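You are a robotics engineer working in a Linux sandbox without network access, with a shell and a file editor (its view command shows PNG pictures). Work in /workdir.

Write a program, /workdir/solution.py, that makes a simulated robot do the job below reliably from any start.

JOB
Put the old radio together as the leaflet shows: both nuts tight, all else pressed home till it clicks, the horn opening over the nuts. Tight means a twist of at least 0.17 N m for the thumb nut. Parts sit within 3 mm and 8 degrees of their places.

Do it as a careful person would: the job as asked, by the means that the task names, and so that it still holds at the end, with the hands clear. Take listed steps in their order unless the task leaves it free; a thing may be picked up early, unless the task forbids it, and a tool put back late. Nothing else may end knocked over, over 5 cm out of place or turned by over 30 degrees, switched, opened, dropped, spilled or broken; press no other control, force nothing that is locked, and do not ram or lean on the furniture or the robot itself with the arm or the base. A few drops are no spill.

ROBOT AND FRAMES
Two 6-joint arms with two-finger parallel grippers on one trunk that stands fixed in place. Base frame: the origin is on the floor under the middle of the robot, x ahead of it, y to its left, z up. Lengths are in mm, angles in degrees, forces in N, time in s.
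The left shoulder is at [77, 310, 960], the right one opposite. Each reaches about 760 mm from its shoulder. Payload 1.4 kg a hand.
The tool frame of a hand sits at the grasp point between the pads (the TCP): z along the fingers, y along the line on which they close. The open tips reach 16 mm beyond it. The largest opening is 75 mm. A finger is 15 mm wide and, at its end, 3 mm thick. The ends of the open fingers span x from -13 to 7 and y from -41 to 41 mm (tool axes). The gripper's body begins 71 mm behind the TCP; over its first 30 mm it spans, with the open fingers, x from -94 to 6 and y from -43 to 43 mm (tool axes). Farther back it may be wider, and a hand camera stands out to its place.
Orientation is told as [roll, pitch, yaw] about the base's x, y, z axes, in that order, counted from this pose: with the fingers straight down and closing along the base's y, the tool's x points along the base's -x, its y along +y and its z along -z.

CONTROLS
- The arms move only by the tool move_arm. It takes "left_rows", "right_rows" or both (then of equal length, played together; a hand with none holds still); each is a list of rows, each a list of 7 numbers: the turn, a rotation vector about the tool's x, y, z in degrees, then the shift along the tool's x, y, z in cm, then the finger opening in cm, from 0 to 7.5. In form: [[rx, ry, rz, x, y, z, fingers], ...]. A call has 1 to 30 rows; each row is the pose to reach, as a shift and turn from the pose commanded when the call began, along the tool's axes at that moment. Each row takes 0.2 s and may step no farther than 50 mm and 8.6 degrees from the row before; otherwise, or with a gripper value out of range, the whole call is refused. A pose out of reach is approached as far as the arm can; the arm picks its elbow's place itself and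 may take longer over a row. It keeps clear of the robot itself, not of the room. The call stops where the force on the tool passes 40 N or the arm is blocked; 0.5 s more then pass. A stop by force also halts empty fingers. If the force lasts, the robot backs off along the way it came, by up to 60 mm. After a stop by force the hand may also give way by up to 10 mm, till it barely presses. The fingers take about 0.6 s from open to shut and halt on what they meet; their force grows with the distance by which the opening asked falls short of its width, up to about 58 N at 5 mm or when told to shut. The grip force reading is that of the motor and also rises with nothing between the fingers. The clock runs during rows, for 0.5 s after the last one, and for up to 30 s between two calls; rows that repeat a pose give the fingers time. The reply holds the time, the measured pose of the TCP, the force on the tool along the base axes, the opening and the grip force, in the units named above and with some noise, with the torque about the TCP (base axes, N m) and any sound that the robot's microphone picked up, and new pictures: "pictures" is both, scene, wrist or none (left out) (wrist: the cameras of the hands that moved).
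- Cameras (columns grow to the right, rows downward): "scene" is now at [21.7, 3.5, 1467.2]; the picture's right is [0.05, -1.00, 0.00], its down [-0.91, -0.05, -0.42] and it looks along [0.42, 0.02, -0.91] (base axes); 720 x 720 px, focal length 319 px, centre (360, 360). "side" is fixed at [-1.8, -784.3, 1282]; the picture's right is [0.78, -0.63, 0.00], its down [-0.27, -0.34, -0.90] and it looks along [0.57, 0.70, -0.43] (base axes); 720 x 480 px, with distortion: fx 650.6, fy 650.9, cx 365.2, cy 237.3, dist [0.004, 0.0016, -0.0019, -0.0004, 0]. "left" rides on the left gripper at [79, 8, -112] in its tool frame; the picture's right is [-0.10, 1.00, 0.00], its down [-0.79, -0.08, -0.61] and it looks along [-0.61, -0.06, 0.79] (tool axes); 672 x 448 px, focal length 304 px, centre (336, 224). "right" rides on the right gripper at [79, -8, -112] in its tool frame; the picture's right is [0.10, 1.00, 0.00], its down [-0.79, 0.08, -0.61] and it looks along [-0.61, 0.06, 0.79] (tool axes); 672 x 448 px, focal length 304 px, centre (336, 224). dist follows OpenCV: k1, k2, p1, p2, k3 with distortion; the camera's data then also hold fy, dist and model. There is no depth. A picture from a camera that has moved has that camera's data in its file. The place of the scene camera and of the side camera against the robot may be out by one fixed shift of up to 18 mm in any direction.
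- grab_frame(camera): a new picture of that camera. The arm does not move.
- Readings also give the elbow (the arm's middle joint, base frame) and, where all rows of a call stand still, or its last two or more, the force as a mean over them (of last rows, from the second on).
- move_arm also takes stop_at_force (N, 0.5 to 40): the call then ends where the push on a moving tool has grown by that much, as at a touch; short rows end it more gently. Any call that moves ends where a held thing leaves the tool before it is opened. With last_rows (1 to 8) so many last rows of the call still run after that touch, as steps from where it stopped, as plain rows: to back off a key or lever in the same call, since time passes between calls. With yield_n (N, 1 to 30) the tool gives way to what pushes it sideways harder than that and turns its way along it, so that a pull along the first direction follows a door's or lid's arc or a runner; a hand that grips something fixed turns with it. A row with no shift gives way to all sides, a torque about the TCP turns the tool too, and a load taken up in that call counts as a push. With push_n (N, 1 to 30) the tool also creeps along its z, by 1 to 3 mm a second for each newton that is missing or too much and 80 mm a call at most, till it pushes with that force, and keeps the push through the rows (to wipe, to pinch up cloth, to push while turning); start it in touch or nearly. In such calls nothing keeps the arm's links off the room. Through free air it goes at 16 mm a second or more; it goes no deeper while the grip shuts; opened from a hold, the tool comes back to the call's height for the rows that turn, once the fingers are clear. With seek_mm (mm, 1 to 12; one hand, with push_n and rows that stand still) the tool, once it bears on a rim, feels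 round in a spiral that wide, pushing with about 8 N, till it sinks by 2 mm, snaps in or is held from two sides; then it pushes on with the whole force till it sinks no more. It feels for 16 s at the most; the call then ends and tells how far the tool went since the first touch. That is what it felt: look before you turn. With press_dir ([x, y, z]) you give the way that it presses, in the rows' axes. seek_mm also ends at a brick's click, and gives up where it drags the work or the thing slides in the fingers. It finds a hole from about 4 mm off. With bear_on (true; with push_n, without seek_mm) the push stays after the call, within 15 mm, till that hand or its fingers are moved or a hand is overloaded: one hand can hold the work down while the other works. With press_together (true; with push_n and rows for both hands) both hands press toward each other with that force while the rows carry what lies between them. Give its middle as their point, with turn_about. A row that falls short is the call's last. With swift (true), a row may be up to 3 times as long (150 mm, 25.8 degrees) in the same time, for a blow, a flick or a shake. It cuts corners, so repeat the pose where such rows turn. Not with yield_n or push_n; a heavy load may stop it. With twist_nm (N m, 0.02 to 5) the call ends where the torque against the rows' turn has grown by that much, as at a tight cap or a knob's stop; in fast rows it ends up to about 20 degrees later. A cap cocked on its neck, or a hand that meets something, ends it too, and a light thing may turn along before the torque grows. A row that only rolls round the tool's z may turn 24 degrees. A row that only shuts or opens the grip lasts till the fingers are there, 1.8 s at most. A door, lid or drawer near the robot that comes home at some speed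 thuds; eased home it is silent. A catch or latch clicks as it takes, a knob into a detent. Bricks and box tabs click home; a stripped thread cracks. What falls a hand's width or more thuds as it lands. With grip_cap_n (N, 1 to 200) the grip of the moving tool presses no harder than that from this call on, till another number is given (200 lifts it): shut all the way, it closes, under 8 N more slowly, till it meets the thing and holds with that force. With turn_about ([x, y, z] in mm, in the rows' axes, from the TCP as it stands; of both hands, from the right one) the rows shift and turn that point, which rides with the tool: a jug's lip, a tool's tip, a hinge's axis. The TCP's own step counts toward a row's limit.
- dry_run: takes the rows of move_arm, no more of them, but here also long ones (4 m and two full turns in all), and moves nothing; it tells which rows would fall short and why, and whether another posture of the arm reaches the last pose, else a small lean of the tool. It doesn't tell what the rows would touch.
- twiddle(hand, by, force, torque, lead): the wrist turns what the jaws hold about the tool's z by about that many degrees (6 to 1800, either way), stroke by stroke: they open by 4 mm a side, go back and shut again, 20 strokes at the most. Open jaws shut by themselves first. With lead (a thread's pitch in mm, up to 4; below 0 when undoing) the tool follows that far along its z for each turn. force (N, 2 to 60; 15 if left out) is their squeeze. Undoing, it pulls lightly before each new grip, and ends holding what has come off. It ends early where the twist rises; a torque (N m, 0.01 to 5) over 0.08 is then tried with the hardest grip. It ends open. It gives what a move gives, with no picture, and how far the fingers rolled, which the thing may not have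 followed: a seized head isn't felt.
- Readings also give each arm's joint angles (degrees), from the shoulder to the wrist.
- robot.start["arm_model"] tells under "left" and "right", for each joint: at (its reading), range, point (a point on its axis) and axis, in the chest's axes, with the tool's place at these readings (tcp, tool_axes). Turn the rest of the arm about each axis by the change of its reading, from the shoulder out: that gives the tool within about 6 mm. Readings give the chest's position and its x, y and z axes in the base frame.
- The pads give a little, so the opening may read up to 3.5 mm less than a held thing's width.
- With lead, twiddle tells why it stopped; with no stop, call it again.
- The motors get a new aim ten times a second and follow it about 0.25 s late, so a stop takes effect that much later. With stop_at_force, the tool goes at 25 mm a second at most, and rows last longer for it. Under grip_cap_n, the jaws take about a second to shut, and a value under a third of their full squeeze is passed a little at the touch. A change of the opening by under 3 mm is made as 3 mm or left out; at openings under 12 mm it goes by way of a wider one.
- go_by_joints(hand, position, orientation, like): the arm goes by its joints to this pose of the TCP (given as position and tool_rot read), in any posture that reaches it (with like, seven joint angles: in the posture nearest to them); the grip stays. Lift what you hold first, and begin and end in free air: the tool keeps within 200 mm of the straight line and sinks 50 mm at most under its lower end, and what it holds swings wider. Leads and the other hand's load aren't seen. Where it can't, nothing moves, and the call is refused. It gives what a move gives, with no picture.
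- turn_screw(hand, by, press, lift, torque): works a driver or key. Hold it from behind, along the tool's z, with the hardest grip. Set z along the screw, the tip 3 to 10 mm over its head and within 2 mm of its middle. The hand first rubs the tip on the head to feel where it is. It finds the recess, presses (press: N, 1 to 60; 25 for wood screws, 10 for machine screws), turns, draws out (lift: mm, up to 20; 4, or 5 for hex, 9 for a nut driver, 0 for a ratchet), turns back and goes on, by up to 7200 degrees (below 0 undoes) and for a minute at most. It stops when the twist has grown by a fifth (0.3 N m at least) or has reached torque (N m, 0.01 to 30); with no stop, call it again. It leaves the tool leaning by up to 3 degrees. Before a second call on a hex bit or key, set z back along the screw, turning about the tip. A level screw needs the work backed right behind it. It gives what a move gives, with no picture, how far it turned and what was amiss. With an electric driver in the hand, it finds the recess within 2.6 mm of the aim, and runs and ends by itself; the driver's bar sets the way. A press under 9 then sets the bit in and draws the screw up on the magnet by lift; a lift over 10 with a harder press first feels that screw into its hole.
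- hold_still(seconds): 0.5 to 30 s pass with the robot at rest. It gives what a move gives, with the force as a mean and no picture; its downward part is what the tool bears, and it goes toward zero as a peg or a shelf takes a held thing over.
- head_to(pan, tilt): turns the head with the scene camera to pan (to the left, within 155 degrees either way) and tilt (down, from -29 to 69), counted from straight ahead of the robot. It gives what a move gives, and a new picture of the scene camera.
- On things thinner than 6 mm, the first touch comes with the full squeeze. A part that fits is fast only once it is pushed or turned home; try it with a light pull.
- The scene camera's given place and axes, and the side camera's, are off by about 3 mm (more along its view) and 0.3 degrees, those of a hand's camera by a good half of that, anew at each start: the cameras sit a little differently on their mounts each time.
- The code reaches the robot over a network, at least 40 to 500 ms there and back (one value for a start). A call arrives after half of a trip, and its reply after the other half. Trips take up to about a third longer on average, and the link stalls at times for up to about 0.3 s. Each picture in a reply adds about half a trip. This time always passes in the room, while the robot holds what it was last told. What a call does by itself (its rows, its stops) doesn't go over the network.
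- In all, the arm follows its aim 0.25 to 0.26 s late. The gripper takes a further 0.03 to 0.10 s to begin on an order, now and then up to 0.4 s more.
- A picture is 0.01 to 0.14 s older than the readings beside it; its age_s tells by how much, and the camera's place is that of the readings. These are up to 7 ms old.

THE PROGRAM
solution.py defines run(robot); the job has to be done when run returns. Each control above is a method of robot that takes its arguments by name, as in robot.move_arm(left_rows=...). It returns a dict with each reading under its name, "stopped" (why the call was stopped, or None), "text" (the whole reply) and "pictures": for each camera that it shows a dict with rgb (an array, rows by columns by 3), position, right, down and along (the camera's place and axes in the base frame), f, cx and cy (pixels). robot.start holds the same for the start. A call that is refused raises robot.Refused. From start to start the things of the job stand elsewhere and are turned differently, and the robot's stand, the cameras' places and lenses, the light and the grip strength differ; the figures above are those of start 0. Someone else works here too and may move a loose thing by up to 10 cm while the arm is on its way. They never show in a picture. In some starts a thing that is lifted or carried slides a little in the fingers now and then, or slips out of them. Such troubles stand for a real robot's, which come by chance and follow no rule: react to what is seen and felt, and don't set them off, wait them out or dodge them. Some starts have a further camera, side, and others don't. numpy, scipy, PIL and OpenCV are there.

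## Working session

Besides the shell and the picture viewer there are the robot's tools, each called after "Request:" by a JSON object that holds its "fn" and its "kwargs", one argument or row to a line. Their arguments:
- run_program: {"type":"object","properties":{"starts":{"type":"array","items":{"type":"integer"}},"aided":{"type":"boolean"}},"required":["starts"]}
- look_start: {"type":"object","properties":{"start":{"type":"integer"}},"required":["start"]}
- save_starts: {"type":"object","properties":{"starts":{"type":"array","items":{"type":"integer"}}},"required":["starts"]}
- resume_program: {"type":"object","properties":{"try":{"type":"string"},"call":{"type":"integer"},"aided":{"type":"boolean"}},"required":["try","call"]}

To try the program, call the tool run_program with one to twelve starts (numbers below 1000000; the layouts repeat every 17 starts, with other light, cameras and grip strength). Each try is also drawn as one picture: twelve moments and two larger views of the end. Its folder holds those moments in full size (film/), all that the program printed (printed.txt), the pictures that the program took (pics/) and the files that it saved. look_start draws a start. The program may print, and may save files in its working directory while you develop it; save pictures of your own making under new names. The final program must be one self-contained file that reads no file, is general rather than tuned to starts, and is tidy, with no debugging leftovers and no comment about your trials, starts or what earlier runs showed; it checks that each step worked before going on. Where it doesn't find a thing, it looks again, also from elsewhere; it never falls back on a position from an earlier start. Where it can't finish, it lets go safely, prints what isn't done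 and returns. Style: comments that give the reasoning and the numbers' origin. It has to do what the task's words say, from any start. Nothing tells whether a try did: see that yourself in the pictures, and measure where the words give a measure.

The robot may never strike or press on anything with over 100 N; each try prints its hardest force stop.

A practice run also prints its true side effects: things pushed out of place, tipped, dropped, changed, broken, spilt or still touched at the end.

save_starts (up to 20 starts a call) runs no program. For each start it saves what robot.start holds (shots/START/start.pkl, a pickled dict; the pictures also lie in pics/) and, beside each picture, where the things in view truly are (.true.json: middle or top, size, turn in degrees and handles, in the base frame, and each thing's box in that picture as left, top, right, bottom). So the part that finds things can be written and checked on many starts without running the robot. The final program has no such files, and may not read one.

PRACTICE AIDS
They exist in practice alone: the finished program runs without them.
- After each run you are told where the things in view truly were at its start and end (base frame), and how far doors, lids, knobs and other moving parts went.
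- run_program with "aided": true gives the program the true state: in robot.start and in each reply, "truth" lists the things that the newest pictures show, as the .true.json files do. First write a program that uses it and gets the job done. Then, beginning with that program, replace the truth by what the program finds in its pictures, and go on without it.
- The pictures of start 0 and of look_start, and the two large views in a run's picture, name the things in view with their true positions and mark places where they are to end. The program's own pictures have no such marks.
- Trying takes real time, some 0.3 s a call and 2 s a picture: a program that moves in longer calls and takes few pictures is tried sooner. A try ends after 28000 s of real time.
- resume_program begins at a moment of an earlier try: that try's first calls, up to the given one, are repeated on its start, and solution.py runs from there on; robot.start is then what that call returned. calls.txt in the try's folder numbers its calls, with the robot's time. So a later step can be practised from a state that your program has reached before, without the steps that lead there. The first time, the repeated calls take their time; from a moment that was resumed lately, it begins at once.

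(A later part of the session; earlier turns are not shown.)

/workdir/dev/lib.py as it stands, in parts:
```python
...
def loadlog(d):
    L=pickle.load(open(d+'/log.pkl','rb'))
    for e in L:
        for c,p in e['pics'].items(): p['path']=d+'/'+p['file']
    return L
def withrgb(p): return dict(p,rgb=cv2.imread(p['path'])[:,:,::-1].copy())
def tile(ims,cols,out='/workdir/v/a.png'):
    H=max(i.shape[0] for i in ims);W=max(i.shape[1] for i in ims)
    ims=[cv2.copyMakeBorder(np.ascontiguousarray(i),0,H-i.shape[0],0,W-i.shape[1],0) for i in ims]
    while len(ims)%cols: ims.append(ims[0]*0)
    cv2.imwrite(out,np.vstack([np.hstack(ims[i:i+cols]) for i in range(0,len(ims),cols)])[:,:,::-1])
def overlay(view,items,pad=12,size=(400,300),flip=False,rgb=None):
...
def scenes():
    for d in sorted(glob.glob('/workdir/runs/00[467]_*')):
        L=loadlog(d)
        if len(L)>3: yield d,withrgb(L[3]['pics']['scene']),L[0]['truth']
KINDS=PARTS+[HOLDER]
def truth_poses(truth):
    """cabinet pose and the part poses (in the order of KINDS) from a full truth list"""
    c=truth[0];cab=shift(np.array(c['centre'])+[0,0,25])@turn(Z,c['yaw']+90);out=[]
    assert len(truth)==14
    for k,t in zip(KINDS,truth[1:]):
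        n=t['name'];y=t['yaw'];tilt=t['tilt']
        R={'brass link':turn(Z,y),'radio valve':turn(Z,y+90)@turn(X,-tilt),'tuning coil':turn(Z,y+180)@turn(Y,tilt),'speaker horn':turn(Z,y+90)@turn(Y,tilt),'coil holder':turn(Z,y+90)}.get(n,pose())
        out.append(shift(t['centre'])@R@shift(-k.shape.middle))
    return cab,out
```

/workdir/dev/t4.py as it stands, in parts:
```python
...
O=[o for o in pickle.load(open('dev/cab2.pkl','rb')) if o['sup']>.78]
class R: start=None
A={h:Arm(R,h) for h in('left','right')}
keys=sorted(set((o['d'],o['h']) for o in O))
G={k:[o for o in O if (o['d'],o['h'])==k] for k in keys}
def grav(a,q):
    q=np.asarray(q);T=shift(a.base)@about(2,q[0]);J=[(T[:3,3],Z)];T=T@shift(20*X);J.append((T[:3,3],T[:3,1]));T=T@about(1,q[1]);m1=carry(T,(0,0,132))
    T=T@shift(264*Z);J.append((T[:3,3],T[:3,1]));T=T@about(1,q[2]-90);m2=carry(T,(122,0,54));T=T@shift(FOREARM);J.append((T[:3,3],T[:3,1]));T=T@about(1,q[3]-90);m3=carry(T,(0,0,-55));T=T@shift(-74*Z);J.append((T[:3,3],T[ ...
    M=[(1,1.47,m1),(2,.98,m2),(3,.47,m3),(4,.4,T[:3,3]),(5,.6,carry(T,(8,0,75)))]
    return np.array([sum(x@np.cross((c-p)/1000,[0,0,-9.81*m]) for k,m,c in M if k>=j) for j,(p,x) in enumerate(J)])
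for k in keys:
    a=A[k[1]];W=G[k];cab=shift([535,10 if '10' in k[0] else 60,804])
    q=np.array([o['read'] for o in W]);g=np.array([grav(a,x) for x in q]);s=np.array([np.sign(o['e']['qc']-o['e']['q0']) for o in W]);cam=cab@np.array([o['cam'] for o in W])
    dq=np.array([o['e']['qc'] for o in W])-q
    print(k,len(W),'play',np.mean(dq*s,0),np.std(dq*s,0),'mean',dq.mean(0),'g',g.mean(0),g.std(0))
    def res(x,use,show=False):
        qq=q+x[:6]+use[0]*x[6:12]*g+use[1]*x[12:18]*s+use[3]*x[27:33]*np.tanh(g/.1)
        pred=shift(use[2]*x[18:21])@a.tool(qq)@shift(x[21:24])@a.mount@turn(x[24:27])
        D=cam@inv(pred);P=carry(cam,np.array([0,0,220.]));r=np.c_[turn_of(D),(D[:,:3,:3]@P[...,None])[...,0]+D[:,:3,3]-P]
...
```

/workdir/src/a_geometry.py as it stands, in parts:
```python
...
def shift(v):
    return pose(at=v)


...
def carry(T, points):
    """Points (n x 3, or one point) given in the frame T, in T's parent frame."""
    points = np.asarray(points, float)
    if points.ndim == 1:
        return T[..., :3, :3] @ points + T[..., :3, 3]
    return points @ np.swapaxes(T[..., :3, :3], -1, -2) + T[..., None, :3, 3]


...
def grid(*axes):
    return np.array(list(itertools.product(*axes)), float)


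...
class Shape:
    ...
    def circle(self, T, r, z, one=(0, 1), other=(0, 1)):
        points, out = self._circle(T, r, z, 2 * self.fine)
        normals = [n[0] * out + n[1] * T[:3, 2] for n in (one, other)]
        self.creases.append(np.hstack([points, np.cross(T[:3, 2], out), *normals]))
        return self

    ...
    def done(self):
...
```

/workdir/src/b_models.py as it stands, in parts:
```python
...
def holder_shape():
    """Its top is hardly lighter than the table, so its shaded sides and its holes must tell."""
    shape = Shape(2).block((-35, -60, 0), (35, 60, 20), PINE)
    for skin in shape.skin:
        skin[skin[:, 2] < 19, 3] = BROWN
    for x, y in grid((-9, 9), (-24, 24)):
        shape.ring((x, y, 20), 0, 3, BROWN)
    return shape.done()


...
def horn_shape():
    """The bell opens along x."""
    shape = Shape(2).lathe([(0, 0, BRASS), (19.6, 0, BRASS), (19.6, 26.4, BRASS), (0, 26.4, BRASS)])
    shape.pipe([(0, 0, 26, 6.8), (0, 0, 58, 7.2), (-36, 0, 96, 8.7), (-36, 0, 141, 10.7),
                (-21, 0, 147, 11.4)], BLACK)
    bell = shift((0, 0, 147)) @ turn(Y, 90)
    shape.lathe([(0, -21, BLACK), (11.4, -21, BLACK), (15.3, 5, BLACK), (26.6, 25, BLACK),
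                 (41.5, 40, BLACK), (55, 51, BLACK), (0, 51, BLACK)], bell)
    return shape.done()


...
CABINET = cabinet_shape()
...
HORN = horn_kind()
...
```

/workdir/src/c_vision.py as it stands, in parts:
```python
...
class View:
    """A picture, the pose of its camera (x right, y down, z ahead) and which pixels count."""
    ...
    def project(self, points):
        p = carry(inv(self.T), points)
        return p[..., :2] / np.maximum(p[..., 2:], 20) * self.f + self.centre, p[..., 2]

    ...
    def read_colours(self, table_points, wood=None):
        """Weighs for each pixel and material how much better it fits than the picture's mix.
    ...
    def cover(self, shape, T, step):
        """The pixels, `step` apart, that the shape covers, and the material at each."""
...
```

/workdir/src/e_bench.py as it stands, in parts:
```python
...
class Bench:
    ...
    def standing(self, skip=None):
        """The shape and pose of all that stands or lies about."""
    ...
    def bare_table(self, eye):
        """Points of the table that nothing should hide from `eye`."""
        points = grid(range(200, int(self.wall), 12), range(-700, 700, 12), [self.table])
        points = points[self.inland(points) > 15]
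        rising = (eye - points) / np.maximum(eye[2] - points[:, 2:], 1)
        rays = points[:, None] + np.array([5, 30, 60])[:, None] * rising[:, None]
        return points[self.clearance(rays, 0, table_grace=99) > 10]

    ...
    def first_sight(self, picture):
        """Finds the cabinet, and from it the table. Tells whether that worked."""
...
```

```bash
cd /workdir && sed -i "s/'tuning coil':turn(Z,y+180)/'tuning coil':turn(Z,y)/; s/'speaker horn':turn(Z,y+90)/'speaker horn':turn(Z,y-90)/" dev/lib.py && cat > dev/t7.py <<'E'
exec(open('/workdir/dev/lib.py').read())
ims=[];S={c:[] for c in range(12)}
def collect(v,shape,T,tag,er=1):
    px,col=v.cover(shape,T,1);ok=v.at(v.free,px)>0;px,col=px[ok],col[ok]
    for c in set(col):
        m=np.zeros(v.free.shape,np.uint8);m[px[col==c,1],px[col==c,0]]=1
        m=cv2.morphologyEx(m,cv2.MORPH_CLOSE,np.ones((3,3)));m=cv2.erode(m,cv2.getStructuringElement(cv2.MORPH_CROSS,(3,3)),iterations=er)
        S[c].append((tag,v.tone[m>0]))
for d,p,truth in scenes():
    b=Bench();b.first_sight(p);cab,Ts=truth_poses(truth);v=View(p);D=cab@inv(b.cabinet);v.T=D@b.head_error@v.T
    b.cabinet=cab;b.table=740;b.rim[:,2]-=b.rim[:,:2]@D[:2,3]
    for th,T in zip(b.things,Ts): th.T=T
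    P=b.bare_table(v.eye);v.read_colours(P);S[WOOD].append(('scene table',v.at(v.tone,v.project(P)[0])))
    collect(v,CABINET,cab,'scene cab')
    for k,T in zip(KINDS,Ts):
        T=v.fit(k.shape,T,shift(carry(T,k.shape.middle)),(.1,.1,1,1.5,1.5,.1),(1,1,1))[0];collect(v,k.shape,T,'scene '+k.name)
    ims.append(overlay(v,b.standing(),size=(800,330),rgb=p['rgb']))
tile(ims[:6],2)
pickle.dump(S,open('dev/colours.pkl','wb'))
names='WOOD, BRASS, BLACK, CHROME, RED, GREEN, BLUE, BROWN, CREAM, WHITE, PANEL, PINE'.split(', ')
for c in S:
    for tag in sorted(set(t for t,_ in S[c])):
        L=[x for t,x in S[c] if t==tag and len(x)]
        if L: x=np.vstack(L);print(names[c],tag,len(x),np.median(x,0),x.std(0),'between',np.std([np.median(l,0) for l in L],0))
E
python dev/t7.py
```

```text
WOOD scene table 28505 [ 0.    0.   -0.02] [0.03 0.05 0.23] between [0. 0. 0.]
BRASS scene blue coil 27 [ 0.01  0.1  -0.3 ] [0.03 0.05 0.14] between [0.02 0.04 0.09]
BRASS scene brown knob 114 [-0.02  0.25  0.11] [0.04 0.07 0.1 ] between [0.04 0.06 0.1 ]
BRASS scene cab 867 [-0.04  0.09 -0.27] [0.07 0.1  0.34] between [0.01 0.02 0.06]
BRASS scene cream knob 111 [-0.06  0.11  0.17] [0.06 0.11 0.15] between [0.06 0.1  0.16]
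BRASS scene gold valve 3311 [ 0.05  0.42 -0.4 ] [0.08 0.19 0.34] between [0.02 0.06 0.12]
BRASS scene green coil 32 [-0.    0.09 -0.32] [0.07 0.12 0.28] between [0.05 0.1  0.25]
BRASS scene horn 2095 [ 0.09  0.47 -0.68] [0.11 0.25 0.33] between [0.02 0.06 0.09]
BRASS scene link 1326 [-0.02  0.25  0.02] [0.06 0.11 0.19] between [0.06 0.08 0.19]
BRASS scene thumb nut 2135 [-0.03  0.3   0.  ] [0.09 0.15 0.32] between [0.05 0.07 0.16]
BLACK scene blue coil 1000 [-0.12 -0.23 -0.9 ] [0.11 0.19 0.3 ] between [0.04 0.06 0.21]
BLACK scene gold valve 1042 [-0.03 -0.02 -0.9 ] [0.08 0.14 0.37] between [0.04 0.08 0.18]
BLACK scene green coil 1043 [-0.13 -0.14 -0.9 ] [0.16 0.14 0.3 ] between [0.11 0.04 0.14]
BLACK scene horn 16921 [-0.05 -0.13 -1.31] [0.09 0.16 0.54] between [0.04 0.06 0.3 ]
BLACK scene link 590 [-0.04  0.05 -0.72] [0.08 0.24 0.41] between [0.02 0.07 0.16]
BLACK scene red valve 806 [ 0.01 -0.02 -0.84] [0.11 0.15 0.43] between [0.05 0.08 0.27]
BLACK scene silver valve 1852 [-0.03 -0.05 -0.9 ] [0.09 0.15 0.38] between [0.02 0.03 0.17]
CHROME scene silver valve 6447 [-0.13 -0.23 -0.5 ] [0.08 0.11 0.33] between [0.02 0.04 0.09]
RED scene cab 328 [ 0.43 -0.26 -0.31] [0.04 0.02 0.05] between [0.02 0.02 0.02]
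RED scene red valve 2853 [ 0.59 -0.18 -0.46] [0.18 0.09 0.26] between [0.07 0.04 0.09]
GREEN scene cab 303 [-0.53 -0.05 -0.5 ] [0.08 0.06 0.19] between [0.02 0.02 0.04]
GREEN scene green coil 3040 [-0.52 -0.   -0.41] [0.14 0.07 0.35] between [0.1  0.01 0.04]
BLUE scene blue coil 3054 [-0.39 -0.63 -0.35] [0.12 0.14 0.34] between [0.05 0.05 0.13]
BLUE scene cab 321 [-0.39 -0.63 -0.4 ] [0.05 0.07 0.16] between [0.01 0.02 0.04]
BROWN scene brown knob 2860 [ 0.08 -0.09 -0.51] [0.08 0.09 0.33] between [0.03 0.04 0.06]
BROWN scene cab 23649 [ 0.13  0.04 -1.24] [0.09 0.13 0.39] between [0.02 0.03 0.09]
BROWN scene coil holder 878 [ 0.14  0.28 -1.21] [0.11 0.13 0.26] between [0.13 0.09 0.16]
CREAM scene cab 454 [-0.16 -0.19  0.32] [0.03 0.06 0.28] between [0.03 0.03 0.06]
CREAM scene cream knob 1286 [-0.1  -0.11 -0.01] [0.05 0.07 0.32] between [0.01 0.02 0.07]
WHITE scene cab 701 [-0.2  -0.3   0.29] [0.02 0.03 0.07] between [0.02 0.04 0.05]
PANEL scene cab 79793 [-0.15 -0.29 -0.87] [0.12 0.11 0.31] between [0.01 0.01 0.03]
PINE scene coil holder 14576 [-0.02 -0.01  0.08] [0.01 0.02 0.06] between [0.01 0.   0.02]
```

View /workdir/v/a.png

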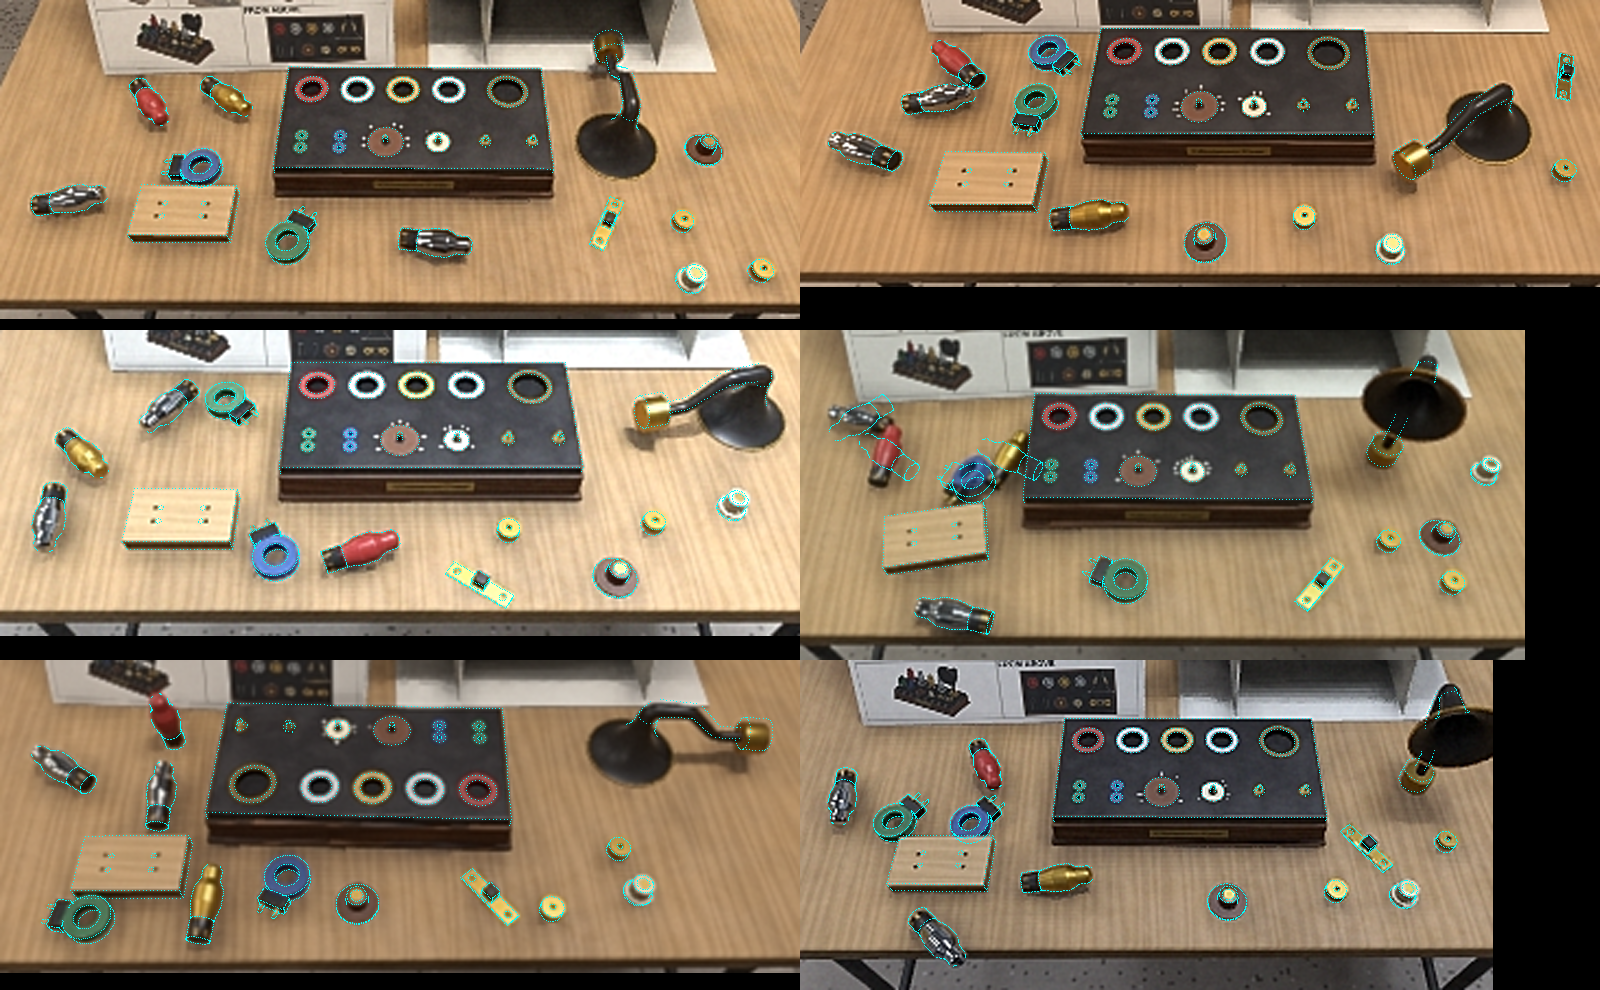

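```bash
cd /workdir && sed -i 's/grid((-9, 9), (-24, 24))/grid((-12, 12), (-24, 24))/' src/b_models.py && python - <<'E'
s=open('src/b_models.py').read()
s=s.replace('''(41.5, 40, BLACK), (55, 51, BLACK), (0, 51, BLACK)], bell)
    return shape.done()''','''(41.5, 40, BLACK), (55, 51, BLACK), (0, 51, BLACK)], bell)
    return shape.circle(bell, 55, 51.2, (1, 0), (0, 1)).done()''')
open('src/b_models.py','w').write(s)
s=open('dev/t7.py').read()
s=s.replace("    ims.append(overlay","    #ims.append(overlay").replace("tile(ims[:6],2)","""
class R: start=None
for o in pickle.load(open('dev/cab2.pkl','rb'))[::2]:
    if o['sup']<.78: continue
    cab,Ts=truth_poses(loadlog(o['d'])[0]['truth']);v=View(withrgb(o['e']['pics'][o['h']]),cab@o['cam']);v.free=o['free']
    b.cabinet=cab;b.rim=ConvexHull(grid((300,900),(-550,600))).equations;b.wall=660
    for th,T in zip(b.things,Ts): th.T=T
    P=b.bare_table(v.eye);px,dep=v.project(P);px=px[(dep>20)&(v.at(v.free,px)>0)]
    if len(px)<60: continue
    v.read_colours(P);S[WOOD].append(('hand table',v.at(v.tone,px)));collect(v,CABINET,cab,'hand cab')
    for k,T in zip(KINDS,Ts):
        px,dep=v.project(carry(T,k.shape.sparse))
        if dep.min()<50 or (v.at(v.free,px)>0).mean()<.9: continue
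        T,f,_=v.fit(k.shape,T,shift(carry(T,k.shape.middle)),(.1,.1,1,1.5,1.5,.5),(2,1.5,1,1))
        if f>.5: collect(v,k.shape,T,'hand '+k.name);ims.append(overlay(v,[(k.shape,T)],size=(130,100),flip=True))
tile(ims[::max(1,len(ims)//72)][:72],12)
""").replace("for k,T in zip(KINDS,Ts):\n        T=v.fit","for k,T in zip(KINDS,Ts):\n        if d[-2:] in('18','28','31') and 'valve' in k.name or k is HORN and T[2,2]>.9: continue\n        T=v.fit")
s=s.replace("if L: x","if L and tag[0]=='h': x")
open('dev/t7.py','w').write(s)
E
python dev/t7.py
```

```text
WOOD hand table 16357 [ 0.    0.   -0.03] [0.03 0.05 0.23] between [0.   0.   0.02]
BRASS hand blue coil 259 [-0.14 -0.25 -0.48] [0.18 0.24 0.2 ] between [0.21 0.22 0.16]
BRASS hand brown knob 1625 [ 0.04  0.44 -0.29] [0.02 0.07 0.16] between [0.02 0.11 0.15]
BRASS hand cab 31884 [-0.    0.27 -0.25] [0.07 0.17 0.48] between [0.02 0.05 0.27]
BRASS hand cream knob 330 [ 0.01  0.31 -0.33] [0.02 0.1  0.08] between [0.01 0.07 0.06]
BRASS hand gold valve 23876 [ 0.07  0.48 -0.5 ] [0.08 0.19 0.32] between [0.02 0.04 0.09]
BRASS hand green coil 694 [-0.03  0.19 -0.21] [0.07 0.18 0.33] between [0.03 0.04 0.15]
BRASS hand horn 2592 [ 0.08  0.51 -0.86] [0.09 0.29 0.24] between [0.01 0.01 0.1 ]
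BRASS hand link 1789 [ 0.01  0.35 -0.31] [0.04 0.13 0.28] between [0.01 0.05 0.15]
BRASS hand thumb nut 10634 [ 0.04  0.45 -0.41] [0.12 0.25 0.37] between [0.1  0.15 0.31]
BLACK hand blue coil 3740 [-0.16 -0.27 -0.68] [0.12 0.16 0.4 ] between [0.01 0.01 0.14]
BLACK hand gold valve 3868 [-0.07 -0.13 -0.8 ] [0.07 0.16 0.3 ] between [0.03 0.07 0.13]
BLACK hand green coil 7154 [-0.15 -0.22 -0.96] [0.12 0.18 0.51] between [0.05 0.08 0.3 ]
BLACK hand horn 27386 [-0.1  -0.22 -1.23] [0.07 0.13 0.34] between [0.01 0.01 0.17]
BLACK hand link 1306 [ 0.02  0.05 -1.29] [0.1  0.26 0.49] between [0.01 0.02 0.24]
BLACK hand red valve 5418 [-0.01 -0.05 -1.15] [0.09 0.14 0.55] between [0.03 0.06 0.33]
BLACK hand silver valve 9098 [-0.03 -0.06 -1.29] [0.09 0.18 0.48] between [0.03 0.07 0.28]
BLACK hand thumb nut 196 [ 0.25  0.66 -1.57] [0.07 0.31 0.39] between [0.07 0.25 0.39]
CHROME hand silver valve 17326 [-0.15 -0.25 -0.56] [0.1  0.16 0.49] between [0.03 0.06 0.15]
RED hand cab 10666 [ 0.6  -0.25 -0.28] [0.09 0.02 0.08] between [0.08 0.01 0.05]
RED hand red valve 8856 [ 0.54 -0.2  -0.37] [0.16 0.09 0.28] between [0.06 0.03 0.13]
GREEN hand cab 2084 [-0.54 -0.05 -0.39] [0.06 0.04 0.2 ] between [0.05 0.02 0.16]
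GREEN hand green coil 19153 [-0.58 -0.   -0.58] [0.12 0.06 0.37] between [0.08 0.02 0.12]
BLUE hand blue coil 9185 [-0.44 -0.68 -0.4 ] [0.11 0.1  0.42] between [0.02 0.02 0.11]
BLUE hand cab 2912 [-0.41 -0.65 -0.32] [0.04 0.04 0.18] between [0.03 0.04 0.15]
BROWN hand brown knob 25078 [ 0.15 -0.04 -0.74] [0.07 0.12 0.34] between [0.03 0.05 0.16]
BROWN hand cab 387457 [ 0.11 -0.01 -1.15] [0.11 0.17 0.42] between [0.04 0.08 0.24]
BROWN hand coil holder 9487 [ 0.08  0.11 -0.72] [0.02 0.03 0.15] between [0.   0.01 0.08]
CREAM hand cab 15099 [-0.14 -0.16  0.25] [0.06 0.14 0.39] between [0.04 0.03 0.21]
CREAM hand cream knob 4142 [-0.05 -0.03 -0.35] [0.05 0.07 0.33] between [0.01 0.01 0.05]
WHITE hand cab 28692 [-0.2  -0.31  0.31] [0.01 0.02 0.11] between [0.01 0.02 0.06]
PANEL hand cab 1224475 [-0.15 -0.3  -0.86] [0.05 0.08 0.37] between [0.01 0.02 0.12]
PINE hand coil holder 36488 [-0.02 -0.01  0.08] [0.01 0.02 0.08] between [0.   0.   0.02]
```

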